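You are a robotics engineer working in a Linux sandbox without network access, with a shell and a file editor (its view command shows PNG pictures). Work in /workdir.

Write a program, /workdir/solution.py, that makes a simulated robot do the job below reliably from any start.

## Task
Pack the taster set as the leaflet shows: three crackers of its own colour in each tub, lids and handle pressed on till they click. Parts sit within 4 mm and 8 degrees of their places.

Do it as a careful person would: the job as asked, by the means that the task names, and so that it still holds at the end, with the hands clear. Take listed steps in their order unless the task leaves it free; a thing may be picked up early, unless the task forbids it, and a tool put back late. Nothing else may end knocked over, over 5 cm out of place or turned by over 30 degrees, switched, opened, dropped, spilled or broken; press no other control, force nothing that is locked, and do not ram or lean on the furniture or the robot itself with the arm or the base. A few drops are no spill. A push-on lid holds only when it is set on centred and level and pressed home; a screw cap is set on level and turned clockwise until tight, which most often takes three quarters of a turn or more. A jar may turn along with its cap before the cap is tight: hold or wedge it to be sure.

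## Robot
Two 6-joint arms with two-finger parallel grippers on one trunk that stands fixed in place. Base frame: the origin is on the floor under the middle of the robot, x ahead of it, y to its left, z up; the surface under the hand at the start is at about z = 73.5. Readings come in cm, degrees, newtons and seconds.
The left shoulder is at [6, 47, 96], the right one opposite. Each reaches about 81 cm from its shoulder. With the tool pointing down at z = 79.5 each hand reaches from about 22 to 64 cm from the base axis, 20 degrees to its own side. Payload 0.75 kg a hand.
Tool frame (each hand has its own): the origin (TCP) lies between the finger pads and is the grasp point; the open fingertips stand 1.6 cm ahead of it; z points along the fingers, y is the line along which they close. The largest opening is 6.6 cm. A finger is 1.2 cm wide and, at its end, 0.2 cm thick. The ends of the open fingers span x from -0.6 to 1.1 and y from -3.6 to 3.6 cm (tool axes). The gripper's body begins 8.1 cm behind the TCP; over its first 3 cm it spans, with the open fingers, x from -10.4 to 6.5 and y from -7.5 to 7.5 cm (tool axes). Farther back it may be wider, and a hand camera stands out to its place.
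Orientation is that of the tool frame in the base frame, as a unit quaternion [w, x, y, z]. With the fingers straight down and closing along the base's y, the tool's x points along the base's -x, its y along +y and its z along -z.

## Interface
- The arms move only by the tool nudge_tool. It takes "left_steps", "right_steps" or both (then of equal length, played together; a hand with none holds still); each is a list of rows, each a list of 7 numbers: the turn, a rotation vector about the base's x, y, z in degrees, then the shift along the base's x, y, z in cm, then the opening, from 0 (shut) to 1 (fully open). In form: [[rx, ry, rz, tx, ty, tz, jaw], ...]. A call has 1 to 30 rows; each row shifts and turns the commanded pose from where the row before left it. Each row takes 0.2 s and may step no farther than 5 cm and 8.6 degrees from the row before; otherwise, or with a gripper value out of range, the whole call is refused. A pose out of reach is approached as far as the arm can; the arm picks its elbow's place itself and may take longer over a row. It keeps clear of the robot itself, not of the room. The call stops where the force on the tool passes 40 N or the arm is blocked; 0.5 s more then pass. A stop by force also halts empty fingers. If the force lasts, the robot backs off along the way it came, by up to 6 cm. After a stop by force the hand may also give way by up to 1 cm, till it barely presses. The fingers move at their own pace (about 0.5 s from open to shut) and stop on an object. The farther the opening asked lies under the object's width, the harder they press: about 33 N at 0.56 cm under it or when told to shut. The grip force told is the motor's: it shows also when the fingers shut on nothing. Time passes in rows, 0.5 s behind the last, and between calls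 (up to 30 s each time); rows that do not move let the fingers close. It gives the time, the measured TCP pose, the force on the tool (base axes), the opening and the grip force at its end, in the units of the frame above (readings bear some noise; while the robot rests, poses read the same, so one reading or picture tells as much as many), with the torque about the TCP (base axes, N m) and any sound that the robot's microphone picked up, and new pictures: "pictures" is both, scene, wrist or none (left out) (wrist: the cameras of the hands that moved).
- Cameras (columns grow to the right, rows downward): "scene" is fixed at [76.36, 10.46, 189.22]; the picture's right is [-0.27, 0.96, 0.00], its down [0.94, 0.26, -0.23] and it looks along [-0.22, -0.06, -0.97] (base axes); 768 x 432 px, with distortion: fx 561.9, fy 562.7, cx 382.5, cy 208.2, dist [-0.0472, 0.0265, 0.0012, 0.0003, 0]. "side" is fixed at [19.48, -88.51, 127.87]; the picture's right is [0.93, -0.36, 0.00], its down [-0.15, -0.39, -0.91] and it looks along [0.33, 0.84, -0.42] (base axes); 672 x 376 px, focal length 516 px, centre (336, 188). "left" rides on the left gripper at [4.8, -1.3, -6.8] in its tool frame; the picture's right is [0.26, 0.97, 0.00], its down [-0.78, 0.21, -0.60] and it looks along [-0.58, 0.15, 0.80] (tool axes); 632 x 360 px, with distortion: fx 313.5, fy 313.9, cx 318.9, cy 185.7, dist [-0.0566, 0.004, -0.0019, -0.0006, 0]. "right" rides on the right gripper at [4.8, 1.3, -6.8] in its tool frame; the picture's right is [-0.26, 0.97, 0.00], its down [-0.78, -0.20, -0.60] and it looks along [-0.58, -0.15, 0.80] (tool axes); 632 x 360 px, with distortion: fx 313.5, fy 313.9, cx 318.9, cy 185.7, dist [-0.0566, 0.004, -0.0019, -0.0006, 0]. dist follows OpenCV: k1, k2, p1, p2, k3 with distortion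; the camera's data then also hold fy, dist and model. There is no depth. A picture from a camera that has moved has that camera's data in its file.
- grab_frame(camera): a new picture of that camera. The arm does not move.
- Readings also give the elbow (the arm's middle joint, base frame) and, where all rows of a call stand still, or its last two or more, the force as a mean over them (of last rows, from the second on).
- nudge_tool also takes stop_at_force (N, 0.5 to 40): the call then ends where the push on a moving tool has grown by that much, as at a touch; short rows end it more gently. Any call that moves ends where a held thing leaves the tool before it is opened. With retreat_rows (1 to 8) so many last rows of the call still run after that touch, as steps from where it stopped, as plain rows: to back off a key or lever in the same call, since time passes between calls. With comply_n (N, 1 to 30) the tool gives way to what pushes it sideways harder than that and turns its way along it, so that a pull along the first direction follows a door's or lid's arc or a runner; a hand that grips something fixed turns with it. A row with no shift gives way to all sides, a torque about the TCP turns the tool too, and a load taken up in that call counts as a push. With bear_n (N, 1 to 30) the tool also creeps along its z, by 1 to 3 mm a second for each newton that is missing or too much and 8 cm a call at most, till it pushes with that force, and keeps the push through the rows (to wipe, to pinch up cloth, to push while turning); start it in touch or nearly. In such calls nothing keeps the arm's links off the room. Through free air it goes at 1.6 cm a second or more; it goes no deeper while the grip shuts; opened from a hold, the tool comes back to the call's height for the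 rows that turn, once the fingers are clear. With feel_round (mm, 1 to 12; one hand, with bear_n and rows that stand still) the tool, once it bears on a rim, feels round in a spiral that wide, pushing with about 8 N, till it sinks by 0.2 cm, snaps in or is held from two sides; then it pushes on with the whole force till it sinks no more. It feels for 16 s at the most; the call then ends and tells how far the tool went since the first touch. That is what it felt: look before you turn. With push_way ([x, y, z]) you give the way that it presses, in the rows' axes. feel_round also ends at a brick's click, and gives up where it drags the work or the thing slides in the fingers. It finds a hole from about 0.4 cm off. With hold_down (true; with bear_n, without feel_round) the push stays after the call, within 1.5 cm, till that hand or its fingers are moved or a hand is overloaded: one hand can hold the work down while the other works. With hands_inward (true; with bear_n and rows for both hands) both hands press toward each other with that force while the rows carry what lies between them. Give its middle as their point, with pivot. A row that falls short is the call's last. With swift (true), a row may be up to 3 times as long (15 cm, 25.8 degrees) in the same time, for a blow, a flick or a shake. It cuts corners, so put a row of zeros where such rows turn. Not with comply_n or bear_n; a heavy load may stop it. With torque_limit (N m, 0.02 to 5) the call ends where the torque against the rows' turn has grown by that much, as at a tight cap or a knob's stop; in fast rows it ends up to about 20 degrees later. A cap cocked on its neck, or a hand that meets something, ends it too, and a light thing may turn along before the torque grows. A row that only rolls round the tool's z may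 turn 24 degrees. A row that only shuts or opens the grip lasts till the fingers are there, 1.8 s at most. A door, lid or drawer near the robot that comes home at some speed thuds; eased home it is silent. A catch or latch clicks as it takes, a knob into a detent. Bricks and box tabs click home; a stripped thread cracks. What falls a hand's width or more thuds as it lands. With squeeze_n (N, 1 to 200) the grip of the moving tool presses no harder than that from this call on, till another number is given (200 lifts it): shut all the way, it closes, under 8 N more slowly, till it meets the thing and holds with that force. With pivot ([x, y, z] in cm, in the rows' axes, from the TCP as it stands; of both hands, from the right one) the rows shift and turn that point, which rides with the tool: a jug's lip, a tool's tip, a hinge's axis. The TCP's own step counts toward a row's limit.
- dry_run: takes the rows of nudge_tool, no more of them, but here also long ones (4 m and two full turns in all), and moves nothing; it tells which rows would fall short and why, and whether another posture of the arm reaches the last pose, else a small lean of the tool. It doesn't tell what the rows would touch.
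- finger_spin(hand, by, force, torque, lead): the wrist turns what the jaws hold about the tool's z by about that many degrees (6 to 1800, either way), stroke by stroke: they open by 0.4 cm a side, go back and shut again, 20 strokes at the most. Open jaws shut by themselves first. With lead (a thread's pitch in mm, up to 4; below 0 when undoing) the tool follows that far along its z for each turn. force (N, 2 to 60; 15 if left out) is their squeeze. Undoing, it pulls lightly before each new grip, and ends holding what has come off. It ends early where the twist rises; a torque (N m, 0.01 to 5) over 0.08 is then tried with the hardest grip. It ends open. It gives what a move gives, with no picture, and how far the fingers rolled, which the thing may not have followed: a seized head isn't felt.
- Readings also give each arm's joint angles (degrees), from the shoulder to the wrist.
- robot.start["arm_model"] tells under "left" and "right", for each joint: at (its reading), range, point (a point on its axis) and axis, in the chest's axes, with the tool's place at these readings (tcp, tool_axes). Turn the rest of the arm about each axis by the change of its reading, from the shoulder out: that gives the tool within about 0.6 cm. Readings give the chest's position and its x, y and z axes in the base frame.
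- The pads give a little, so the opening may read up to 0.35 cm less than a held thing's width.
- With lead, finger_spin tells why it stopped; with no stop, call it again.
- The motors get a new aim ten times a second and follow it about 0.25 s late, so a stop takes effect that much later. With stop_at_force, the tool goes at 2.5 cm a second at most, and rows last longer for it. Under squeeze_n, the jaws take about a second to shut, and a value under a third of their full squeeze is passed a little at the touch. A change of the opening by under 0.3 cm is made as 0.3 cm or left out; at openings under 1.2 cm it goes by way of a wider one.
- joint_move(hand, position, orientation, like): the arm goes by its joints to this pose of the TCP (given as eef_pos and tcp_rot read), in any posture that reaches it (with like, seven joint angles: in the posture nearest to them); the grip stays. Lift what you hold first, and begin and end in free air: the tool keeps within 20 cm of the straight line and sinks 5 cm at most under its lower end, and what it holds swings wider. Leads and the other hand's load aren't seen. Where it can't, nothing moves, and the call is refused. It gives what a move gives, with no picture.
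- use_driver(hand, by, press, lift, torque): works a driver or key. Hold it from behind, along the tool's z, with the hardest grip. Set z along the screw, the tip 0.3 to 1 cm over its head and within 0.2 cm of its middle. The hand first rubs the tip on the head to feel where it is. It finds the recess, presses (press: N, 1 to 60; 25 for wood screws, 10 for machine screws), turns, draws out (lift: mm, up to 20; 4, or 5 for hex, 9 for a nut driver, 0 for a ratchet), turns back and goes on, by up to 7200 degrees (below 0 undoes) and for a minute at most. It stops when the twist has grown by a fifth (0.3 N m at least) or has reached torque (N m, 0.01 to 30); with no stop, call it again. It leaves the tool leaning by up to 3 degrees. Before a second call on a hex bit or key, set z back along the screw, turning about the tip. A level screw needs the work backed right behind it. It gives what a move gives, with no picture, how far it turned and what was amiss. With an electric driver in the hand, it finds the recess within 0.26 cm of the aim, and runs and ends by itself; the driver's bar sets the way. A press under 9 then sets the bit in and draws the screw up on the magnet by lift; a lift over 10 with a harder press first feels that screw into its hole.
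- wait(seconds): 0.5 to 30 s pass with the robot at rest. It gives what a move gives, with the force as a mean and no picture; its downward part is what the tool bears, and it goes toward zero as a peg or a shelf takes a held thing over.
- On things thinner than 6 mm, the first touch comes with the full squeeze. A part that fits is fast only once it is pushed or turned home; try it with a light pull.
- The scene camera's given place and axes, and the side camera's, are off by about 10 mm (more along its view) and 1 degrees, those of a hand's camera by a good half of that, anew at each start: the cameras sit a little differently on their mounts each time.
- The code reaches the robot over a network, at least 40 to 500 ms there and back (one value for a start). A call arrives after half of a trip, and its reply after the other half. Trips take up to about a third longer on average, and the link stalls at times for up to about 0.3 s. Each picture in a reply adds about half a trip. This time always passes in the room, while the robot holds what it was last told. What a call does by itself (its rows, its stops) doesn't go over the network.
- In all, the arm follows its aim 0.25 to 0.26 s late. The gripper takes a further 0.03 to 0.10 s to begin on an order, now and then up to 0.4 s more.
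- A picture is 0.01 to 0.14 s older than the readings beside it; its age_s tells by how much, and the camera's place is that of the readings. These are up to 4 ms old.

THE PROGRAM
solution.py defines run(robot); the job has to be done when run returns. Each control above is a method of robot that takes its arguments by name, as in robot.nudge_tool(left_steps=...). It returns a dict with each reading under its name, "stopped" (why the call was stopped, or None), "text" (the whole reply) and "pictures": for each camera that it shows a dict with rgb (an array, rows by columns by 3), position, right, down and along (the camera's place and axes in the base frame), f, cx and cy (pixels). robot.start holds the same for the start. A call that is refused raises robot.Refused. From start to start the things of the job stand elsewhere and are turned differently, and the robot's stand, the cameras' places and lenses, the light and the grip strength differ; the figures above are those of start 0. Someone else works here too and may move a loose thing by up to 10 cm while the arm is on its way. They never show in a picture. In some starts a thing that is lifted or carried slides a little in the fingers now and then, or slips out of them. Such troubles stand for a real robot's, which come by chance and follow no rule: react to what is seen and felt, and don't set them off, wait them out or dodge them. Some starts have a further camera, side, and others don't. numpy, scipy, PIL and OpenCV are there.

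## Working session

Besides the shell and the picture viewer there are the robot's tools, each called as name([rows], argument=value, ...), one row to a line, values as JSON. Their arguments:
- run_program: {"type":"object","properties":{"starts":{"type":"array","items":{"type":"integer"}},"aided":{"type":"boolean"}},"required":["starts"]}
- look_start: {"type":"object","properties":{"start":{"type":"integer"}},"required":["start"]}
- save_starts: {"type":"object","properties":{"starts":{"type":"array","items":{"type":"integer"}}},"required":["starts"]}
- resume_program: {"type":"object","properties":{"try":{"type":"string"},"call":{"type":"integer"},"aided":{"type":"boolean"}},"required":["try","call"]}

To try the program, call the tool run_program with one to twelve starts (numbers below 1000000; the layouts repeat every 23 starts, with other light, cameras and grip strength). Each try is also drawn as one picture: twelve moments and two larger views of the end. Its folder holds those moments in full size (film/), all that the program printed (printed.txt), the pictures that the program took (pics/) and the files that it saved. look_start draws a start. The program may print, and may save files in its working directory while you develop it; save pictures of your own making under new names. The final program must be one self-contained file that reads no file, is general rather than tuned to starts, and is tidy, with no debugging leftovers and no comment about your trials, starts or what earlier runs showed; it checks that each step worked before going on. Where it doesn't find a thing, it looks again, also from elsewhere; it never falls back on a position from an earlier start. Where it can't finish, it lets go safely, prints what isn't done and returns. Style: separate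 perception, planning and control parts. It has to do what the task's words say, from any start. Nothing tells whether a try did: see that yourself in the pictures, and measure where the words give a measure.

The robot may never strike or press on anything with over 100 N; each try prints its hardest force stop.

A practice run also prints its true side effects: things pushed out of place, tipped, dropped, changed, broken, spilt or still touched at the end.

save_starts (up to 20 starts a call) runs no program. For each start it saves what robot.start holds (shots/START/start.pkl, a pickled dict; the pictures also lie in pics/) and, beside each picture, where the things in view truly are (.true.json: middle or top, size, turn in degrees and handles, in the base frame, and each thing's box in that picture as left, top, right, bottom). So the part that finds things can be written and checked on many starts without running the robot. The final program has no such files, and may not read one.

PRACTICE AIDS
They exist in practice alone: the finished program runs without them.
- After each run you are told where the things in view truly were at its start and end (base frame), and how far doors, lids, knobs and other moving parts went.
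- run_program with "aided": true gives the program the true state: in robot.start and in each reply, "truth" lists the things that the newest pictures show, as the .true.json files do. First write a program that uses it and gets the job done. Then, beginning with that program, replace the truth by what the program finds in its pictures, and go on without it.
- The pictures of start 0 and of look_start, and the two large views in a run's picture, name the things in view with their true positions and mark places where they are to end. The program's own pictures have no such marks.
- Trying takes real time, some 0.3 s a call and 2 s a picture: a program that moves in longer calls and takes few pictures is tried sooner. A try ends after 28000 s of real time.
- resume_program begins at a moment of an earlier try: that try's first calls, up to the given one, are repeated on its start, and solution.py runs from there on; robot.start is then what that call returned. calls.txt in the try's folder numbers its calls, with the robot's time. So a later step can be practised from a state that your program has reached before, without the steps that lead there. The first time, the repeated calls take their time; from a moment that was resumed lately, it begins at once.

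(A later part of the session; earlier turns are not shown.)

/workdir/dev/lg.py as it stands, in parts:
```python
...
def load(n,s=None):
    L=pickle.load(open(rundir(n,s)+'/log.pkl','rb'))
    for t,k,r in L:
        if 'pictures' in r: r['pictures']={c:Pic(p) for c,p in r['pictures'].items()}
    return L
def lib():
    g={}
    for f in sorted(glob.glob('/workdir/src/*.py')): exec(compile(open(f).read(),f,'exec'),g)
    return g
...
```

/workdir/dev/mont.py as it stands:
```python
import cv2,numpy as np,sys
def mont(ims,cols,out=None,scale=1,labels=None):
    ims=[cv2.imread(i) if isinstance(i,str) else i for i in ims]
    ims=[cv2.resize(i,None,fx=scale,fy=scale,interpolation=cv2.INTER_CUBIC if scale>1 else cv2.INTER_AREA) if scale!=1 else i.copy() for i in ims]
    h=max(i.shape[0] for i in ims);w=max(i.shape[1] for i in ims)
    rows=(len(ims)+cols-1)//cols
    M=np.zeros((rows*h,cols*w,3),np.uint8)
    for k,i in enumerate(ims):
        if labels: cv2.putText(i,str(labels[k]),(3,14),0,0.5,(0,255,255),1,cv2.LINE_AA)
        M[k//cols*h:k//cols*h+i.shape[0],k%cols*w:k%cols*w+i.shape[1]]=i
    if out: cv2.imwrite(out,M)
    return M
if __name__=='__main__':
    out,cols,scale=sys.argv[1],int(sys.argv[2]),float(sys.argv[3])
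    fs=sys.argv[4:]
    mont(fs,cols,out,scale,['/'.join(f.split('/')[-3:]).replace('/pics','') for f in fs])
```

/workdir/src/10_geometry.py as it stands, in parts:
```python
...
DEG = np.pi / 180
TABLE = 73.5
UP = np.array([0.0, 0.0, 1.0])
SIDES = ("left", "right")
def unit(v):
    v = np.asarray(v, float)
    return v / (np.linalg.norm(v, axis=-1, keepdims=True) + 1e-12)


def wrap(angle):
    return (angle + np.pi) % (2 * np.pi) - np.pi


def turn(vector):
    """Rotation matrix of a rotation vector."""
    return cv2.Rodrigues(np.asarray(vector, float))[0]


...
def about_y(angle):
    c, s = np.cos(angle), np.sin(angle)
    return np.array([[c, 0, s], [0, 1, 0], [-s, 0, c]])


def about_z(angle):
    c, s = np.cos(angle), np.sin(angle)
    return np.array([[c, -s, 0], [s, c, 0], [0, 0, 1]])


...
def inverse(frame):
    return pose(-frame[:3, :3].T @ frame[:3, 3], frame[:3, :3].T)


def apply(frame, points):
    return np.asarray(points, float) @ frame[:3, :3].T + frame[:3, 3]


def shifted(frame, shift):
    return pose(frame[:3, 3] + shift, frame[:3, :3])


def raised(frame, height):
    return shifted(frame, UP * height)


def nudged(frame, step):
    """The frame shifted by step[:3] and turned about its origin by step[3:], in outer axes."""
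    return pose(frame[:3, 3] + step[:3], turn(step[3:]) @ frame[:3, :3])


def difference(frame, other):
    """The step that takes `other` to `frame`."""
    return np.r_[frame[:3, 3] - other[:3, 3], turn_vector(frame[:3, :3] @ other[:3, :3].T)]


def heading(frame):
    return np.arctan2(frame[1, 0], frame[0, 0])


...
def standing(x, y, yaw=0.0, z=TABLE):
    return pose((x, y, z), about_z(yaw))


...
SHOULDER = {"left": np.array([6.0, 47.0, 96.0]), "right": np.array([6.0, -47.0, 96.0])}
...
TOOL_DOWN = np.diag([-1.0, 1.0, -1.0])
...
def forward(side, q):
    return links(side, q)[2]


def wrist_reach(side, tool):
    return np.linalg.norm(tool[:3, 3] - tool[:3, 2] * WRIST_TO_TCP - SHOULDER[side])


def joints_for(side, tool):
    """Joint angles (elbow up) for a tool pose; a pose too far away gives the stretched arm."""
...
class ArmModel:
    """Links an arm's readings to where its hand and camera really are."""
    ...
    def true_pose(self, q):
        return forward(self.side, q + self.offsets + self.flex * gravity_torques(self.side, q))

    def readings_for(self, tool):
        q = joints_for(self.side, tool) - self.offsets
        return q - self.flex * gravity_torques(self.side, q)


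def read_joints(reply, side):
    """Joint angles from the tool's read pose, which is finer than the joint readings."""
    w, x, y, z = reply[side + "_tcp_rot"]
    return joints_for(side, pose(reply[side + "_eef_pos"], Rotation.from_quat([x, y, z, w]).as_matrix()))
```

View /workdir/v/a.png

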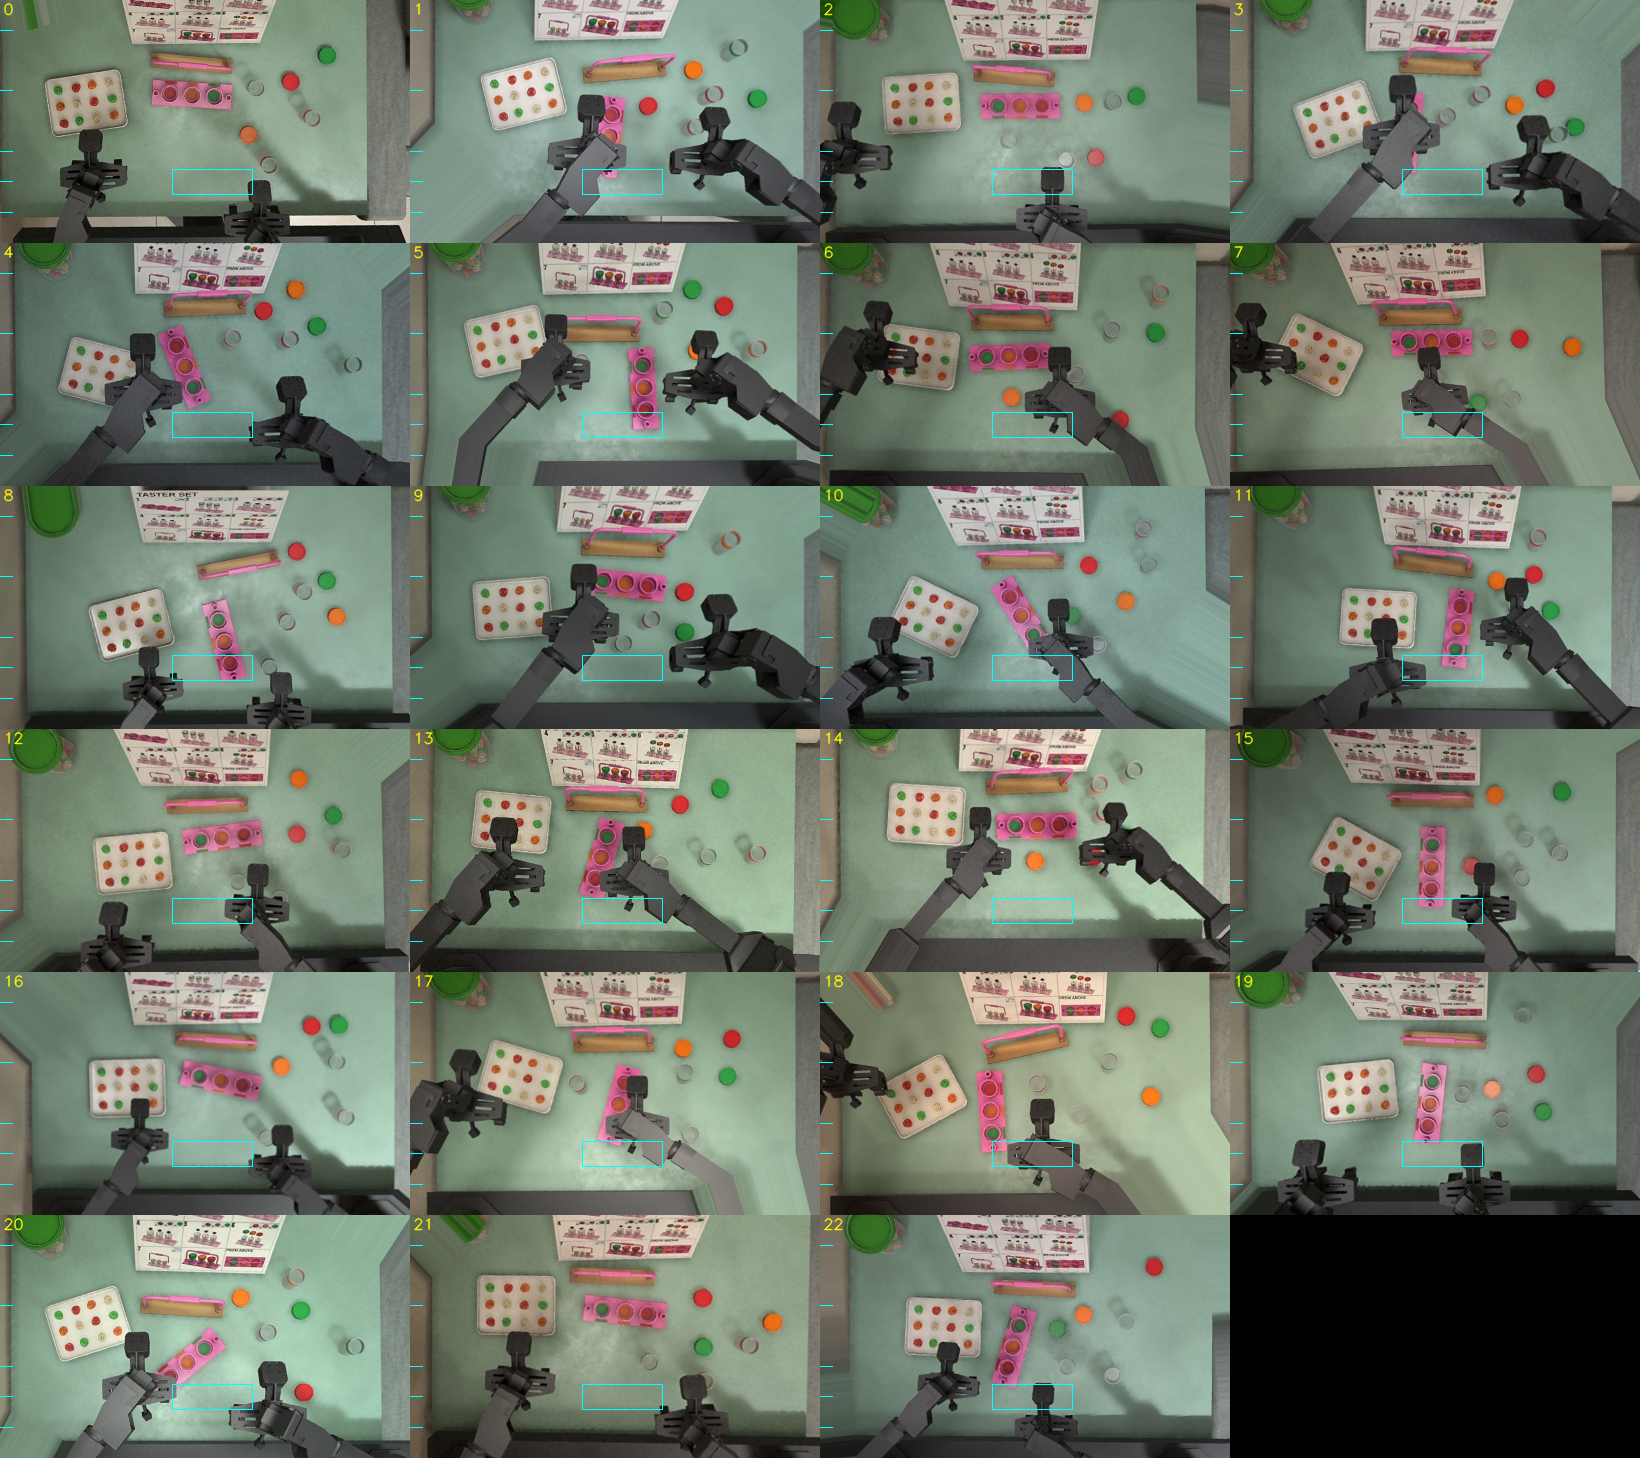

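```bash
cd /workdir && cat >> src/10_geometry.py <<'E'


COLOURS = ("green", "orange", "red")

# The carrier's frame lies on the table under its middle; x runs from the green socket to the red.
PLATE = (13.13, 4.155, 0.33)
SOCKET_X = {"green": -7.2, "orange": 0.0, "red": 7.2}
RING_OUTER, RING_INNER, RING_TOP = 2.887, 2.417, 2.01
DISC_RADIUS = 2.0
BOSS_X, BOSS_OUTER, BOSS_INNER, BOSS_TOP = 11.345, 0.89, 0.486, 2.246

# Tubs, lids and crackers have their frames in the middle of their undersides.
TUB_HEIGHT, TUB_RADIUS = 7.2, 2.55
LID_HEIGHT, LID_RADIUS = 1.2, 2.9
CRACKER_HEIGHT, CRACKER_RADIUS = 1.6, 1.5
TRAY_FLOOR = TABLE + 0.4

# A finger in tool axes: its end, and how its edges run per cm toward the wrist.
TIP_Z, TIP_FRONT, TIP_BACK, TIP_THICKNESS = 1.6, 0.659, -0.322, 0.228
PAD_X = (TIP_FRONT + TIP_BACK) / 2
OUTER_EDGE = np.array([0.204, 0.427, -1.0])
INNER_EDGE = np.array([-0.362, 0.1, -1.0])
FULL_OPENING = 6.6
E
cat > src/20_perception.py <<'E'


# ======================================================================================
# Perception: pictures, edge fits, calibration and finding the parts
# ======================================================================================

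HUES = {"green": (90, 150), "orange": (13, 30), "red": (-9, 12), "pink": (-50, -10)}
TINTS = {"green": (-0.6, 0.75, -0.15), "orange": (0.75, -0.05, -0.7), "red": (0.8, -0.5, -0.3),
         "pink": (0.65, -0.75, 0.1), "dark": (-0.58, -0.58, -0.58), "clear": (0.55, 0.3, 0.75)}


def sample(image, pixels):
    """Bilinear samples of an image at an array of (column, row) pairs."""
    pixels = np.asarray(pixels, np.float32)
    grid = pixels.reshape(-1, pixels.shape[-2], 2)
    out = cv2.remap(image, grid[..., 0], grid[..., 1], cv2.INTER_LINEAR, borderMode=cv2.BORDER_REPLICATE)
    return out.reshape(pixels.shape[:-1] + image.shape[2:])


def told_camera(picture):
    """The camera's pose as the robot tells it."""
    u, _, vt = np.linalg.svd(np.array([picture["right"], picture["down"], picture["along"]], float).T)
    return pose(picture["position"], u @ vt)


class View:
    """A picture with its lens, the camera's pose and a map of what the robot itself hides."""

    def __init__(self, picture, frame):
        self.rgb = np.asarray(picture["rgb"], np.float32)
        self.height, self.width = self.rgb.shape[:2]
        self.focal = np.array([picture["f"], picture.get("fy", picture["f"])])
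        self.centre = np.array([picture["cx"], picture["cy"]])
        self.lens = np.array(picture.get("dist", np.zeros(5)), float)
        self.frame = frame
        self.hue, self.saturation, self.value = cv2.split(
            cv2.cvtColor(cv2.GaussianBlur(self.rgb, (0, 0), 0.8) / 255, cv2.COLOR_RGB2HSV))
        self.hue[self.hue > 240] -= 360
        self.hidden = np.zeros(self.value.shape, np.uint8)

    @property
    def eye(self):
        return self.frame[:3, 3]

    def pixels(self, local):
        """Where points given in the camera's own axes show in the picture."""
        depth = np.maximum(local[..., 2], 1e-2)
        x, y = local[..., 0] / depth, local[..., 1] / depth
        k1, k2, p1, p2, k3 = self.lens
        r2 = np.minimum(x * x + y * y, 3.0)
        gain = 1 + r2 * (k1 + r2 * (k2 + r2 * k3))
        return np.stack([x * gain + 2 * p1 * x * y + p2 * (r2 + 2 * x * x),
                         y * gain + p1 * (r2 + 2 * y * y) + 2 * p2 * x * y], -1) * self.focal + self.centre

    def project(self, points):
        return self.pixels((np.asarray(points) - self.eye) @ self.frame[:3, :3])

    def within(self, pixels, margin=0):
        return np.all((pixels > margin) & (pixels < [self.width - 1 - margin, self.height - 1 - margin]), -1)

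    def clear(self, pixels):
        return self.within(pixels) & (sample(self.hidden, pixels) == 0)

    def coloured(self, colour, least=0.36):
        low, high = HUES[colour]
        return ((self.hue > low) & (self.hue < high) & (self.saturation > least)
                & (self.value > 0.16)).astype(np.float32)

    def hide_robot(self):
        self.hidden[(self.value < 0.27) & (self.saturation * self.value < 0.08)] = 1


class WristView(View):
    """A hand camera's picture; its pose follows the arm's calibration."""

    def __init__(self, reply, model):
        super().__init__(reply["pictures"][model.side], None)
        self.model = model
        self.q = read_joints(reply, model.side)
        self.opening = reply[model.side + "_gripper_width"]
        self.refresh()
        self.hide_robot()
        for side in (-1, 1):
            tip = np.array([TIP_FRONT, self.opening / 2, TIP_Z])
            outer, back = tip + [0, TIP_THICKNESS, 0], tip + [TIP_BACK - TIP_FRONT, 0, 0]
            corners = np.array([outer + 6 * OUTER_EDGE, outer + 3 * OUTER_EDGE, outer, tip, back,
                                back + 3 * INNER_EDGE, back + 6.5 * INNER_EDGE]) * [1, side, 1]
            outline = self.project(apply(self.tool, corners))
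            below = [[outline[-1, 0], 2000], [outline[0, 0] + side * 600, 2000], outline[0] + [side * 600, 0]]
            cv2.fillPoly(self.hidden, [np.round(np.vstack([outline, below])).astype(np.int32)], 1)
        self.hidden = cv2.dilate(self.hidden, np.ones((5, 5), np.uint8))

    def refresh(self):
        self.tool = self.model.true_pose(self.q)
        self.frame = self.tool @ self.model.mount


# ---- Fitting a part's edges to pictures ----

class Edges:
    """Points along edges of a part, in its own frame.

    `tint` is the way the colour changes on crossing the edge toward `inside`; without it any
    change counts.  With `width` the points lie on a line of that width and tint instead.
    """

    def __init__(self, points, tangents, keep=slice(None), tint=None, inside=(0, 0, 0), width=0.0):
        self.points, self.tangents = points[keep], tangents[keep]
        self.tint, self.inside, self.width = tint, np.asarray(inside, float), width


def circle(radius, z, count, x=0.0):
    angle = (np.arange(count) + 0.5) * 2 * np.pi / count
    out = np.c_[np.cos(angle), np.sin(angle), np.zeros(count)]
    return radius * out + [x, 0, z], np.cross(UP, out)


def segment(start, end, count):
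    start, end = np.asarray(start, float), np.asarray(end, float)
    return start + np.outer((np.arange(count) + 0.5) / count, end - start), np.tile(unit(end - start), (count, 1))


def joined(pieces):
    return tuple(np.vstack(part) for part in zip(*pieces))


def faces_eye(points, tangents, eye):
    """Whether the upright wall under a counter-clockwise edge is turned toward the eye."""
    return np.sum((eye - points) * np.cross(tangents, UP), 1) > 0


def behind_wall(points, eye, x, inner, outer, low, high):
    """Whether an upright tube at (x, 0) lies between each point and the eye."""
    rays = eye - points
    along = (np.linspace(low, high, 12) - points[:, 2:]) / rays[:, 2:]
    radius = np.hypot(points[:, :1] + along * rays[:, :1] - x, points[:, 1:2] + along * rays[:, 1:2])
    ahead = along > 1e-3
    return (np.where(ahead, radius, np.inf).min(1) < outer) & (np.where(ahead, radius, -np.inf).max(1) > inner)


def find_edges(view, frame, edges, reach):
    """Looks across each edge point, `reach` pixels either way.

    Returns the points that were found, their pixels, the normals there and their weights, and the
    number of points that were open to view.
    """
    nothing = np.zeros((0, 3)), np.zeros((0, 2)), np.zeros((0, 2)), np.zeros(0), 0
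    if not len(edges.points):
        return nothing
    world = apply(frame, edges.points)
    pixels = view.project(world)
    tangent = unit(view.project(apply(frame, edges.points + 0.01 * edges.tangents)) - pixels)
    normal = tangent[:, ::-1] * [-1, 1]
    inward = view.project(apply(frame, edges.points + 0.02 * (edges.inside - edges.points))) - pixels
    normal *= np.where(np.sum(normal * inward, 1) < 0, -1, 1)[:, None]
    ends = pixels[:, None] + np.linspace(-1, 1, 5)[:, None] * normal[:, None] * min(reach, 6)
    seen = view.clear(ends).all(1)
    if not seen.any():
        return nothing
    points, pixels, tangent, normal = edges.points[seen], pixels[seen], tangent[seen], normal[seen]

    flank = 3
    if edges.width:
        flank += int(round(edges.width * view.focal[0] / np.linalg.norm(world.mean(0) - view.eye))) + 1
    offsets = np.arange(-2 * reach - flank, 2 * reach + flank + 1) / 2
    line = pixels[:, None] + offsets[:, None] * normal[:, None]
    profile = sum(sample(view.rgb, line + along * tangent[:, None]) for along in (-1, 0, 1)) / 3

    def at(shift):
        return profile[:, flank + shift:len(offsets) - flank + shift]

    if edges.width:
        middle = (at(-1) + at(0) + at(1)) / 3
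        sides = np.stack([middle - at(-flank), middle - at(flank)]) @ TINTS[edges.tint]
        strength = 2 * sides.mean(0) + 2 * sides.min(0)
    else:
        change = at(2) + at(1) - at(-1) - at(-2)
        strength = np.linalg.norm(change, axis=-1) if edges.tint is None else change @ TINTS[edges.tint]
    offsets = offsets[flank:-flank]
    peak = (strength[:, 1:-1] >= strength[:, :-2]) & (strength[:, 1:-1] >= strength[:, 2:])
    best = np.argmax(peak * strength[:, 1:-1] * np.exp(-0.4 * (offsets[1:-1] / reach) ** 2), 1)
    rows = np.arange(len(points))
    before, top, after = (strength[rows, best + k] for k in range(3))
    offset = offsets[best + 1] + 0.25 * np.clip((before - after) / np.minimum(before - 2 * top + after, -1e-6), -1, 1)
    found = peak[rows, best] & (top > 12)
    return (points[found], (pixels + offset[:, None] * normal)[found], normal[found],
            np.clip(top[found] / 50, 0, 1), len(points))


class Fit:
    """A fitted pose, what the edges alone tell of it, and how many edge points agree with it."""

    def __init__(self, frame, information, agreeing, open_to_view):
        self.frame, self.information, self.agreeing = frame, information, agreeing
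        self.share = agreeing / max(open_to_view, 1)

    def good(self, points, share):
        return self.agreeing >= points and self.share >= share


FREE = np.r_[[3.0] * 3, [0.2] * 3]
UPRIGHT = np.array([3.0, 3.0, 1e-4, 1e-5, 1e-5, 0.2])


def fit_edges(views, guess, outline, spread, reaches=(8, 5, 3, 2)):
    """Moves a part from `guess` till its edges match the views.

    `outline(eye)` lists the edges seen from a point of the part's frame; `spread` says how far
    the guess may be off in each of the six ways.
    """
    frame, prior = guess, np.diag(1 / np.square(spread))
    for reach in reaches:
        marks = [(view, *find_edges(view, frame, edges, reach))
                 for view in views for edges in outline(apply(inverse(frame), view.eye))]
        open_to_view = sum(mark[-1] for mark in marks)
        marks = [mark for mark in marks if len(mark[1])]
        if not marks:
            return Fit(frame, np.zeros((6, 6)), 0, open_to_view)
        weight = np.concatenate([mark[4] for mark in marks])

        def misses(candidate):
            return np.concatenate([np.sum((view.project(apply(candidate, points)) - pixels) * normals, 1)
                                   for view, points, pixels, normals, _, _ in marks])

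        miss = misses(frame)
        slope = np.stack([(misses(nudged(frame, step)) - miss) / 1e-4 for step in np.eye(6) * 1e-4], 1)
        off, step = difference(frame, guess), np.zeros(6)
        for scale in np.geomspace(reach, max(reach / 5, 0.5), 8):
            robust = weight / (1 + ((miss + slope @ step) / scale) ** 2)
            information = (slope.T * robust) @ slope / max(reach / 2, 1.0) ** 2
            pull = (slope.T * robust) @ miss / max(reach / 2, 1.0) ** 2
            step = -np.linalg.solve(information + prior, pull + prior @ off)
        frame = nudged(frame, step)
    return Fit(frame, information, int(np.sum(np.abs(misses(frame)) < 1.2)), open_to_view)


def finger_edges(opening):
    pieces = []
    for side in (-1, 1):
        flip = np.array([1, side, 1])
        front = np.array([TIP_FRONT, opening / 2 + 0.015, TIP_Z])
        back, outer = front + [TIP_BACK - TIP_FRONT, 0, 0], front + [0, TIP_THICKNESS, 0]
        lines = ((outer + 0.15 * OUTER_EDGE, outer + 4 * OUTER_EDGE, 30),
                 (0.85 * front + 0.15 * back, 0.15 * front + 0.85 * back, 10),
                 (back + 0.15 * INNER_EDGE, back + 5 * INNER_EDGE, 30))
        pieces.append(Edges(*joined(segment(a * flip, b * flip, n) for a, b, n in lines), tint="dark",
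                            inside=(0, side * (opening / 2 + 0.5), -0.5)))
    return pieces


def carrier_edges(eye, filled=()):
    """The carrier's edges in sight of the eye, with tubs standing in the `filled` sockets."""
    length, width, top = PLATE
    corners = [(-length, -width), (length, -width), (length, width), (-length, width)]
    pieces = []
    for k in range(4):
        points, tangents = segment(corners[k] + (top,), corners[(k + 1) % 4] + (top,), (50, 16)[k % 2])
        points[faces_eye(points, tangents, eye), 2] = 0
        patched = (k == 0) & (np.abs((points[:, 0] + 3.6) % 7.2 - 3.6) < 2.2) & (np.abs(points[:, 0]) < 10)
        pieces.append((points[~patched], tangents[~patched]))
    rim = joined(pieces)
    pieces = []
    for colour, x in SOCKET_X.items():
        pieces += [circle(RING_OUTER, RING_TOP, 32, x), segment((x - 2, -3.186, top), (x + 2, -3.186, top), 10)]
        pieces += [segment((x + end, -3.2, top), (x + end, -4.1, top), 4) for end in (-2.01, 2.01)]
        if colour not in filled:
            pieces += [circle(RING_INNER, RING_TOP, 32, x), circle(DISC_RADIUS, top, 40, x)]
    for x in (-BOSS_X, BOSS_X):
        pieces += [circle(BOSS_OUTER, BOSS_TOP, 12, x), circle(BOSS_INNER, BOSS_TOP, 10, x)]

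    def in_sight(points):
        hidden = np.zeros(len(points), bool)
        for colour, x in SOCKET_X.items():
            hidden |= behind_wall(points, eye, x, RING_INNER - 0.1, RING_OUTER + 0.1, top, RING_TOP - 0.01)
            if colour in filled:
                hidden |= behind_wall(points, eye, x, 0, TUB_RADIUS + 0.2, RING_TOP, TUB_HEIGHT + 1.2)
        for x in (-BOSS_X, BOSS_X):
            hidden |= behind_wall(points, eye, x, 0, BOSS_OUTER + 0.1, top, BOSS_TOP - 0.01)
        return ~hidden

    details = joined(pieces)
    return [Edges(*rim, in_sight(rim[0]), "pink"), Edges(*details, in_sight(details[0]))]


def lid_edges(eye, colour):
    top, foot = circle(LID_RADIUS, LID_HEIGHT, 72), circle(LID_RADIUS, 0, 72)
    near = faces_eye(*top, eye)
    return [Edges(*joined([(top[0][~near], top[1][~near]), (foot[0][near], foot[1][near])]),
                  tint=colour, inside=(0, 0, LID_HEIGHT / 2))]


def tub_edges(eye):
    return [Edges(*circle(TUB_RADIUS - 0.06, TUB_HEIGHT, 72), tint="clear", width=0.12)]


# ---- Calibration ----

def find_mount(reply, side):
    """The hand camera's pose in the tool's frame, from the outlines of the open fingers."""
    picture = reply["pictures"][side]
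    told = inverse(forward(side, read_joints(reply, side))) @ told_camera(picture)
    view = View(picture, told)
    edges = finger_edges(reply[side + "_gripper_width"])
    dark = cv2.GaussianBlur((view.value < 0.28).astype(np.float32), (0, 0), 3)
    shifts = np.array(list(itertools.product(np.arange(-1.8, 1.81, 0.2), repeat=3)))
    score = 0
    for finger in edges:
        inward = unit(np.cross(finger.tangents, finger.points - view.eye)) * 0.15
        inward *= np.sign(np.sum(inward * (finger.inside - finger.points), 1))[:, None]
        for way in (1, -1):
            score = score + way * sample(dark, view.project(finger.points + way * inward + shifts[:, None])).sum(1)
    view.frame = shifted(told, -shifts[np.argmax(score)])
    fit = fit_edges([view], np.eye(4), lambda eye: edges, np.r_[[0.6] * 3, [0.6 * DEG] * 3], (12, 8, 4, 2, 2))
    return inverse(fit.frame) @ view.frame if fit.good(70, 0.6) else None


class Calibration:
    """Learns the arms' joint offsets and flex from pictures of the carrier lying on the table."""

    OFFSET_SPREAD = np.array([1.0, 1.0, 1.0, 2.5, 2.5, 2.5]) * DEG
    FLEX_SPREAD = np.array([1e-3, 0.05, 0.12, 0.5, 0.5, 1e-3]) * DEG
    WOBBLE = np.r_[[0.03] * 3, [0.1 * DEG] * 3]

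    def __init__(self, models):
        self.models = models
        self.places = []
        self.sightings = []

    def new_place(self, carrier):
        """Later sightings are of the carrier lying near this pose."""
        self.places.append(np.r_[carrier[:2, 3], heading(carrier)])

    @property
    def carrier(self):
        return standing(*self.places[-1])

    def add(self, view, fit):
        covariance = np.linalg.inv(fit.information + np.diag(1 / FREE ** 2)) + np.diag(self.WOBBLE ** 2)
        self.sightings.append((view.model, view.q, inverse(view.frame) @ fit.frame, len(self.places) - 1,
                               np.linalg.cholesky(np.linalg.inv(covariance)).T))

    def solve(self):
        models = list(self.models.values())

        def misses(x):
            for model, values in zip(models, x[:24].reshape(2, 12)):
                model.offsets = values[:6] * self.OFFSET_SPREAD
                model.flex = ArmModel.FLEX + values[6:] * self.FLEX_SPREAD
            places = [standing(*place) for place in x[24:].reshape(-1, 3)]
            return np.concatenate([x[:24]] + [
                weights @ difference(model.true_pose(q) @ model.mount @ seen, places[place])
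                for model, q, seen, place, weights in self.sightings])

        start = np.concatenate([np.r_[model.offsets / self.OFFSET_SPREAD,
                                      (model.flex - ArmModel.FLEX) / self.FLEX_SPREAD] for model in models]
                               + self.places)
        best = least_squares(misses, start, loss="soft_l1", f_scale=2.0, x_scale="jac", max_nfev=30).x
        self.places = list(best[24:].reshape(-1, 3))
        return misses(best)[24:].reshape(-1, 6)


# ---- Searching the table ----

class TableMap:
    """A view laid flat onto a level plane, as a grid of cells."""

    def __init__(self, view, z, low, high, cell):
        self.cell = cell
        x, y = np.meshgrid(np.arange(low[0], high[0], cell), np.arange(low[1], high[1], cell), indexing="ij")
        self.points = np.stack([x, y, np.full(x.shape, z)], -1)
        self.pixels = view.project(self.points)
        self.seen = view.clear(self.pixels).astype(np.float32)

    def of(self, image):
        return sample(image, self.pixels) * self.seen

    def stencil(self, radius):
        """The x and y of a square of cells around zero."""
        steps = np.arange(-np.ceil(radius / self.cell), np.ceil(radius / self.cell) + 1) * self.cell
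        return np.meshgrid(steps, steps, indexing="ij")


def matched(layer, stencil):
    """The mean of a layer under a stencil, for every cell."""
    stencil = stencil.astype(np.float32)
    return cv2.filter2D(layer, -1, stencil / stencil.sum(), borderType=cv2.BORDER_CONSTANT)


WORK_AREA = (np.array([16.0, -62.0]), np.array([84.0, 62.0]))


def around(place, distance):
    return place[:2] - distance, place[:2] + distance


def search_carrier(view, area=WORK_AREA, headings=np.arange(0, 360, 5) * DEG):
    """The best match for the carrier in a view, and its score: 1 is a perfect match."""
    flat = TableMap(view, TABLE + 0.7, area[0] - 16, area[1] + 16, 0.4)
    pink = flat.of(view.coloured("pink", 0.28))
    pinkness = 2 * pink - flat.seen
    discs = {colour: flat.of(view.coloured(colour)) - 0.5 * pink for colour in COLOURS}
    x, y = flat.stencil(15.5)
    spot = {colour: matched(layer, np.hypot(*flat.stencil(1.6)) < 1.6) for colour, layer in discs.items()}
    inside = np.all((flat.points[..., :2] > area[0]) & (flat.points[..., :2] < area[1]), -1)
    best = (None, -1.0)
    for yaw in headings:
        along, across = x * np.cos(yaw) + y * np.sin(yaw), y * np.cos(yaw) - x * np.sin(yaw)
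        beyond = np.maximum(np.abs(along) - PLATE[0], np.abs(across) - PLATE[1])
        sockets = np.min([np.hypot(along - at, across) for at in SOCKET_X.values()], 0) < RING_INNER
        score = 0.5 * matched(pinkness, (beyond < 0) & ~sockets) - 0.25 * matched(pinkness, (beyond > 0.4) & (beyond < 2))
        for colour, at in SOCKET_X.items():
            cells = np.round(np.array([np.cos(yaw), np.sin(yaw)]) * at / flat.cell).astype(int)
            score += np.roll(spot[colour], -cells, (0, 1)) / 12
        cell = np.unravel_index(np.argmax(np.where(inside, score, -1)), score.shape)
        if score[cell] > best[1]:
            best = standing(*flat.points[cell][:2], yaw), float(score[cell])
    return best
E
cat > src/40_control.py <<'E'


# ======================================================================================
# Control: moving a hand, gripping and pressing
# ======================================================================================

class Trouble(Exception):
    """A step of the job could not be done."""


class Hand:
    """One arm.  Poses given to it and read from it are true poses, not the robot's readings."""

    SAG = 0.5

    def __init__(self, robot, model):
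        self.robot, self.model, self.side = robot, model, model.side
        self.jaw = 1.0
        self.reply = robot.start
        self.command = raised(self.reading, 0.8)
        self.trim = np.r_[0, 0, self.SAG, 0, 0, 0]

    @property
    def reading(self):
        return forward(self.side, read_joints(self.reply, self.side))

    @property
    def pose(self):
        return self.model.true_pose(read_joints(self.reply, self.side))

    @property
    def opening(self):
        return self.reply[self.side + "_gripper_width"]

    @property
    def force(self):
        return np.array(self.reply[self.side + "_force"])

    def _aim(self, tool):
        return nudged(forward(self.side, self.model.readings_for(tool)), self.trim)

    def _send(self, commands, speed=4.0, still=0, **options):
        """Plays straight legs through commanded poses; returns why the robot stopped, if it did."""
        rows = []
        for command in commands:
            step = difference(command, self.command)
            count = int(max(1, np.ceil(np.linalg.norm(step[:3]) / speed), np.ceil(np.linalg.norm(step[3:]) / (8 * DEG))))
            rows += [[*(step[3:] / DEG / count), *(step[:3] / count), self.jaw]] * count
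            self.command = command
        rows += [[0.0] * 6 + [self.jaw]] * still
        for first in range(0, len(rows), 30):
            if first + 30 < len(rows):
                given = {key: value for key, value in options.items() if key != "pictures"}
            else:
                given = options
            self.reply = self.robot.nudge_tool(**{self.side + "_steps": rows[first:first + 30]}, **given)
            if self.reply["stopped"] or "out of reach" in self.reply["text"]:
                self.command = self.reading
                return self.reply["stopped"] or "out of reach"
        return None

    def jump(self, tool):
        """Goes to a pose in free air by the joints, which also makes the commanded pose known."""
        command = self._aim(tool)
        x, y, z, w = Rotation.from_matrix(command[:3, :3]).as_quat()
        self.reply = self.robot.joint_move(hand=self.side, position=list(command[:3, 3]), orientation=[w, x, y, z])
        self.command = command

    def move(self, *tools, **options):
        return self._send([self._aim(tool) for tool in tools], **options)

    def shift(self, step, **options):
        return self._send([shifted(self.command, np.asarray(step, float))], **options)

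    def look(self, *tools, **options):
        """Moves through the poses, if any, and takes a picture with this hand's camera."""
        self.move(*tools, still=1, pictures="wrist", **options)
        if self.side not in self.reply["pictures"]:
            self._send([], still=1, pictures="wrist")
        return WristView(self.reply, self.model)

    def arrive(self, tool, tolerance=0.1, point=(0, 0, 0), tries=6, rise=3.0):
        """Comes down onto a pose, again and again, till `point` of the tool is within tolerance.

        The joints' friction leaves the hand off its command, but by much the same each time it
        arrives the same way, so each miss is taken off the next command.
        """
        wanted = apply(tool, point)
        for attempt in range(tries):
            command = self._aim(tool)
            stop = self._send([raised(command, rise * share) for share in (1, 1, 0.6, 0.25, 0)])
            if stop:
                return np.full(3, np.inf)
            now = self.pose
            miss, twist = apply(now, point) - wanted, difference(now, tool)[3:]
            if np.hypot(*miss[:2]) < tolerance and abs(miss[2]) < 0.25 and np.linalg.norm(twist) < 0.8 * DEG:
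                break
            if np.linalg.norm(twist) < 0.5 * DEG:
                twist = np.zeros(3)
            gain = 1.0 if attempt == 0 or np.linalg.norm(miss) > 0.2 else 0.6
            self.trim -= gain * np.r_[miss - np.cross(twist, wanted - tool[:3, 3]), twist]
        return miss

    def set_jaws(self, opening, **options):
        self.jaw = float(np.clip(opening / FULL_OPENING, 0, 1))
        self._send([], still=1, **options)
        return self.opening

    def grip(self, squeeze):
        self.jaw = 0.0
        self._send([], still=1, squeeze_n=squeeze)
        self._send([], still=2)
        return self.opening
E
cat > src/30_planning.py <<'E'


# ======================================================================================
# Planning: how to hold the hand, where to look from and which way to go
# ======================================================================================

EASY_REACH = 57.5


def bearing(side, place):
    return np.arctan2(place[1] - SHOULDER[side][1], place[0] - SHOULDER[side][0])


def tool_axes(azimuth, lean):
    """The fingers point down and lean toward `azimuth`; they close level, across that way."""
    return about_z(azimuth) @ about_y(-lean) @ TOOL_DOWN


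def reachable(side, tool, reach=EASY_REACH):
    q = joints_for(side, tool)
    return (22 < wrist_reach(side, tool) < reach and -60 * DEG < q[1] < 66 * DEG and abs(q[3]) < 100 * DEG
            and 12 * DEG < q[4] < 118 * DEG and abs(q[5]) < 160 * DEG)


def viewpoint(model, target, distance, azimuth, slant, roll=0.0):
    """The tool pose that shows `target` between the fingertips, from `slant` off the upright."""
    sight = unit(model.mount[:3, :3] @ [0, -0.17, 1])
    axes = tool_axes(azimuth, slant - np.arctan2(-sight[0], sight[2]))
    axes = turn(axes @ sight * roll) @ axes
    return pose(np.asarray(target) - axes @ (sight * distance + model.mount[:3, 3]), axes)


def rest_pose(side):
    place = (28.0, 36.0 if side == "left" else -36.0, 103.0)
    return pose(place, tool_axes(bearing(side, place), 0.0))
E
cat > dev/harness.py <<'E'

# ---- development harness ----
import pickle as _pk, traceback as _tb
np.set_printoptions(precision=2, suppress=True, linewidth=220)
class _Log:
    def __init__(s, robot):
        s._r = robot; s.start = robot.start; s.Refused = robot.Refused; s.log = []; s.truth = {}; s.ids = {}
        s._add('start', {}, robot.start)
    def _add(s, name, k, r):
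        for t in r.get('truth') or []:
            if 'cracker' not in t['name']: s.truth[t['name']] = t
        if r.get('truth'): s.newest = r['truth']
        for c, p in (r.get('pictures') or {}).items(): p['_id'] = (len(s.log), c)
        r = dict(r)
        r['pictures'] = {c: dict(p, rgb=cv2.imencode('.png', p['rgb'], [cv2.IMWRITE_PNG_COMPRESSION, 1])[1]) for c, p in (r.get('pictures') or {}).items()}
        s.log.append((name, k, r))
    def __getattr__(s, name):
        f = getattr(s._r, name)
        def g(**k):
            try: r = f(**k)
            except s.Refused as e:
                s.log.append((name, k, {'refused': str(e)})); raise
            s._add(name, k, r); return r
        return g
_NOTES = []
def note(tag, **k): _NOTES.append((len(LOG.log) - 1, tag, k))
_print = print
def print(*a, **k): _print('[%d]' % (len(LOG.log) - 1), *a, **k)
_vi = View.__init__
def _vinit(s, picture, frame): _vi(s, picture, frame); s.id = picture.get('_id')
View.__init__ = _vinit
_wi = WristView.__init__
def _winit(s, reply, model):
    _wi(s, reply, model); _MODELS[model.side] = model
    note('view', id=s.id, offsets=model.offsets.copy(), flex=model.flex.copy(), mount=model.mount.copy())
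WristView.__init__ = _winit
_MODELS = {}
_run = run
def run(robot):
    global LOG
    LOG = _Log(robot)
    try: _run(LOG)
    except Exception: print(_tb.format_exc())
    finally:
        _pk.dump(LOG.log, open('log.pkl', 'wb'))
        _pk.dump((_NOTES, {k: (m.offsets, m.flex, m.mount) for k, m in _MODELS.items()}), open('notes.pkl', 'wb'))
E
cat > dev/t2.py <<'E'
import sys,time,json; sys.path.insert(0,'/workdir/dev')
from lg import *; globals().update(lib())
import pickle
for s in range(23):
    st=pickle.load(open(f'shots/{s}/start.pkl','rb')); t0=time.time()
    T=[t for t in json.load(open(f'shots/{s}/pics/000_scene.true.json'))['things'] if 'carrier' in t['name']][0]
    out=[]
    for h in SIDES:
        m=find_mount(st,h); out.append(None if m is None else m[:3,3])
    t1=time.time()
    v=View(st['pictures']['scene'],told_camera(st['pictures']['scene'])); v.hide_robot()
    c,sc=search_carrier(v)
    print(s,*out,c[:2,3]-T['centre'][:2],round(wrap(heading(c)-T['yaw']*DEG)/DEG),round(sc,2),round(t1-t0,2),round(time.time()-t1,2))
L=load6=pickle.load(open('runs/006_start15/log.pkl','rb'))
for h in SIDES:
    M=[find_mount(r,h) for t,k,r in L if h in r.get('pictures',{}) ][:12]
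    print(np.array([difference(m,M[0])*np.r_[[10]*3,[57.3]*3] for m in M if m is not None]))
L=pickle.load(open('runs/005_start19/log.pkl','rb'))
for h in SIDES:
    M=[find_mount(r,h) for t,k,r in L if h in r.get('pictures',{}) and t=='cal']
    print(sum(m is None for m in M),np.std([difference(m,M[0])*np.r_[[10]*3,[57.3]*3] for m in M if m is not None],0))
E
python dev/t2.py
```

```text
0 [ 4.89 -1.59 -6.65] [ 4.54  0.98 -6.87] [-0.2  0.8] -1 0.84 0.42 0.97
1 [ 5.21 -0.91 -7.15] [ 5.09  1.15 -7.2 ] [ 0.1 -1.8] 1 0.37 0.35 0.88
2 [ 4.09 -0.96 -6.46] [ 4.76  1.05 -6.52] [-1.1  1.8] 0 0.86 0.38 0.9
3 [ 4.76 -1.33 -6.47] [ 4.48  1.44 -6.49] [ 31.  -16.3] 91 0.18 0.31 0.9
4 [ 4.85 -1.28 -6.87] [ 4.96  1.13 -6.97] [0.5 1.3] -2 0.83 0.29 0.87
5 [ 4.96 -1.05 -6.74] [ 5.39  1.66 -7.09] [0.8 0. ] 1 0.91 0.28 0.89
6 [ 4.05 -1.51 -6.09] [ 4.    1.36 -7.23] [-2.7 -1.3] -3 0.85 0.27 0.87
7 [ 5.37 -1.51 -6.57] [ 5.13  1.91 -7.49] [-0.8  4. ] 0 0.86 0.27 0.88
8 [ 3.9  -1.53 -6.61] [ 5.52  2.18 -7.56] [-1.3 -2.2] 0 0.85 0.27 0.93
9 [ 4.43 -1.16 -7.26] [ 4.16  1.56 -6.31] [ 2.  -1.2] 1 0.76 0.29 0.85
10 [ 3.71 -1.07 -6.28] [ 4.78  1.38 -8.22] [-1.3 -0.2] -1 0.65 0.28 0.88
11 [ 5.26 -0.74 -6.48] [ 5.14  2.11 -7.99] [-1.   0.3] 1 0.83 0.31 0.93
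12 [ 3.98 -1.01 -6.17] [ 4.57  1.15 -6.12] [-0.4  0.3] -1 0.81 0.31 0.94
13 [ 5.36 -1.24 -7.69] [ 4.78  0.98 -7.91] [-0.8 -0.3] -1 0.78 0.27 0.93
14 [ 5.31 -1.74 -7.21] [ 4.33  1.22 -6.73] [3.2 0. ] -1 0.9 0.28 0.96
15 [ 5.21 -0.89 -7.17] [ 4.79  1.09 -7.54] [-0.5  0.2] 2 0.86 0.28 0.9
16 [ 4.64 -0.25 -6.57] [ 4.24  1.24 -6.25] [ 1.6 -3.2] 2 0.83 0.28 0.88
17 [ 5.13 -0.85 -6.33] [ 4.4   1.47 -6.06] [ 0.  -0.7] 1 0.57 0.29 0.91
18 [ 4.59 -0.83 -6.71] [ 4.92  1.35 -6.53] [-0.1 -0.8] 2 0.88 0.29 0.94
19 [ 4.97 -0.8  -7.25] [ 4.98  0.79 -6.  ] [1.8 0.1] 1 0.82 0.32 0.93
20 [ 3.61 -1.11 -6.4 ] [ 4.05  0.85 -7.1 ] [-1.3 -2.2] 1 0.62 0.27 0.91
21 [ 4.95 -1.14 -6.25] [ 4.56  1.75 -6.13] [ 2.7 -1.6] 0 0.85 0.27 0.88
22 [ 4.09 -1.82 -5.91] [ 4.81  1.71 -6.72] [ 0.  -2.3] 0 0.88 0.3 0.89
[[ 0.    0.    0.    0.    0.    0.  ]
 [ 0.04  0.08  0.03  0.01 -0.02  0.04]
 [-0.21  0.08  0.39 -0.01  0.03  0.02]
 [-0.09  0.03  0.01 -0.    0.09 -0.01]
 [-0.21 -0.02  0.03 -0.02  0.18 -0.05]]
[[ 0.    0.    0.    0.    0.    0.  ]
 [ 0.03 -0.07  0.05 -0.01 -0.02 -0.03]
 [-0.17 -0.19  0.48 -0.05  0.01 -0.05]
 [-0.11 -0.11  0.05 -0.05  0.09 -0.01]
 [-0.19 -0.08  0.13 -0.05  0.12  0.03]]
0 [0.02 0.02 0.01 0.01 0.01 0.01]
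0 [0.01 0.07 0.01 0.03 0.01 0.02]
```

```bash
cd /workdir && cat > dev/xbase.py <<'E'

def truth(name):
    t=[v for k,v in LOG.truth.items() if all(w in k for w in name.split())][0]
    return standing(*t['centre'][:2],t['yaw']*DEG,t['foot_top_z'][0])
def tell(name):
    for t in LOG.newest:
        if all(w in t['name'] for w in name.split()): print('   T',t['name'],t['centre'],'yaw',t['yaw'],'tilt',t['tilt'],t['foot_top_z'])
def extra(h):
    t=h.reply['text']; keys=('clock','left','right','chest')
    return [l for l in t.split('\n') if not l.startswith(keys)],{k:v for k,v in h.reply.items() if not k.startswith(keys+('text','pictures','truth'))}
class Job:
    def __init__(s,robot):
        s.robot=robot; s.models={k:ArmModel(k) for k in SIDES}; s.hands={k:Hand(robot,s.models[k]) for k in SIDES}
        s.cal=Calibration(s.models)
        for k in SIDES:
            s.models[k].mount=find_mount(robot.start,k); s.hands[k].jump(rest_pose(k))
        p=robot.grab_frame(camera='scene')['pictures']['scene']; v=View(p,told_camera(p)); v.hide_robot()
        c,sc=search_carrier(v); print('carrier',c[:2,3],heading(c)/DEG,sc); s.cal.new_place(c)
    def calibrate(s,side,views=((34,0,40,0),(34,35,35,20),(34,-35,45,-20),(33,10,22,-25),(36,-10,55,25))):
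        h=s.hands[side]
        for d,az,sl,roll in views:
            c=s.cal.carrier
            for more in range(0,30,3):
                T=viewpoint(h.model,c[:3,3],d,bearing(side,c[:3,3])+az*DEG,(sl+more)*DEG,roll*DEG)
                if reachable(side,T): break
            v=h.look(T); g,sc=search_carrier(v,around(c[:3,3],8),heading(c)+np.arange(-12,13,3)*DEG)
            f=fit_edges([v],g,carrier_edges,FREE,(12,8,5,3,2,2))
            print(side,round(sc,2),f.agreeing,round(f.share,2),'diff',difference(f.frame,c)*np.r_[1,1,1,[57.3]*3])
            if f.good(120,.6): s.cal.add(v,f); r=s.cal.solve()
        print('res',r.round(1),'\n off',h.model.offsets/DEG,'flex',h.model.flex/DEG,'car',s.cal.carrier[:2,3],heading(s.cal.carrier)/DEG)
        h.move(rest_pose(side))
E
cat > dev/x4.py <<'E'
def run(robot):
    j=Job(robot); j.calibrate('left'); j.calibrate('right')
    R,L=j.hands['right'],j.hands['left']
    def orbit(h,p,vs,tag):
        for d,az,sl in vs:
            for more in range(0,40,3):
                T=viewpoint(h.model,p,d,bearing(h.side,p)+az*DEG,(sl+more)*DEG)
                if reachable(h.side,T,59): break
            v=h.look(T); print(tag,T[:3,3],difference(h.pose,T)[:3])
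    orbit(R,truth('green tub')[:3,3]+[0,0,5],[(25,0,35),(18,0,50),(16,-30,60),(17,30,30),(15,0,20),(15,-20,70)],'tub')
    R.move(raised(R.pose,12))
    orbit(R,truth('red lid')[:3,3],[(24,0,25),(20,40,35),(16,40,30),(14,50,45)],'lid')
    R.move(raised(R.pose,14))
    orbit(R,np.array([66,3,80.]),[(34,0,55),(34,-35,60),(28,-20,65),(28,15,55)],'handle')
    R.move(rest_pose('right'))
    orbit(L,np.array([66,3,80.]),[(34,0,55),(34,35,60),(28,20,65),(28,-15,55)],'handle')
    orbit(L,np.array([46.7,25.6,74.5]),[(30,0,30),(18,0,30),(14,30,35),(13,-30,50)],'cracker')
    L.move(rest_pose('left'))
E
cat > dev/mk.sh <<'E'
#!/bin/sh
cd /workdir; cat src/[1-4]*.py dev/xbase.py dev/$1.py dev/harness.py > solution.py; python -m py_compile solution.py
E
chmod +x dev/mk.sh; dev/mk.sh x4
```

```text
(no output)
```

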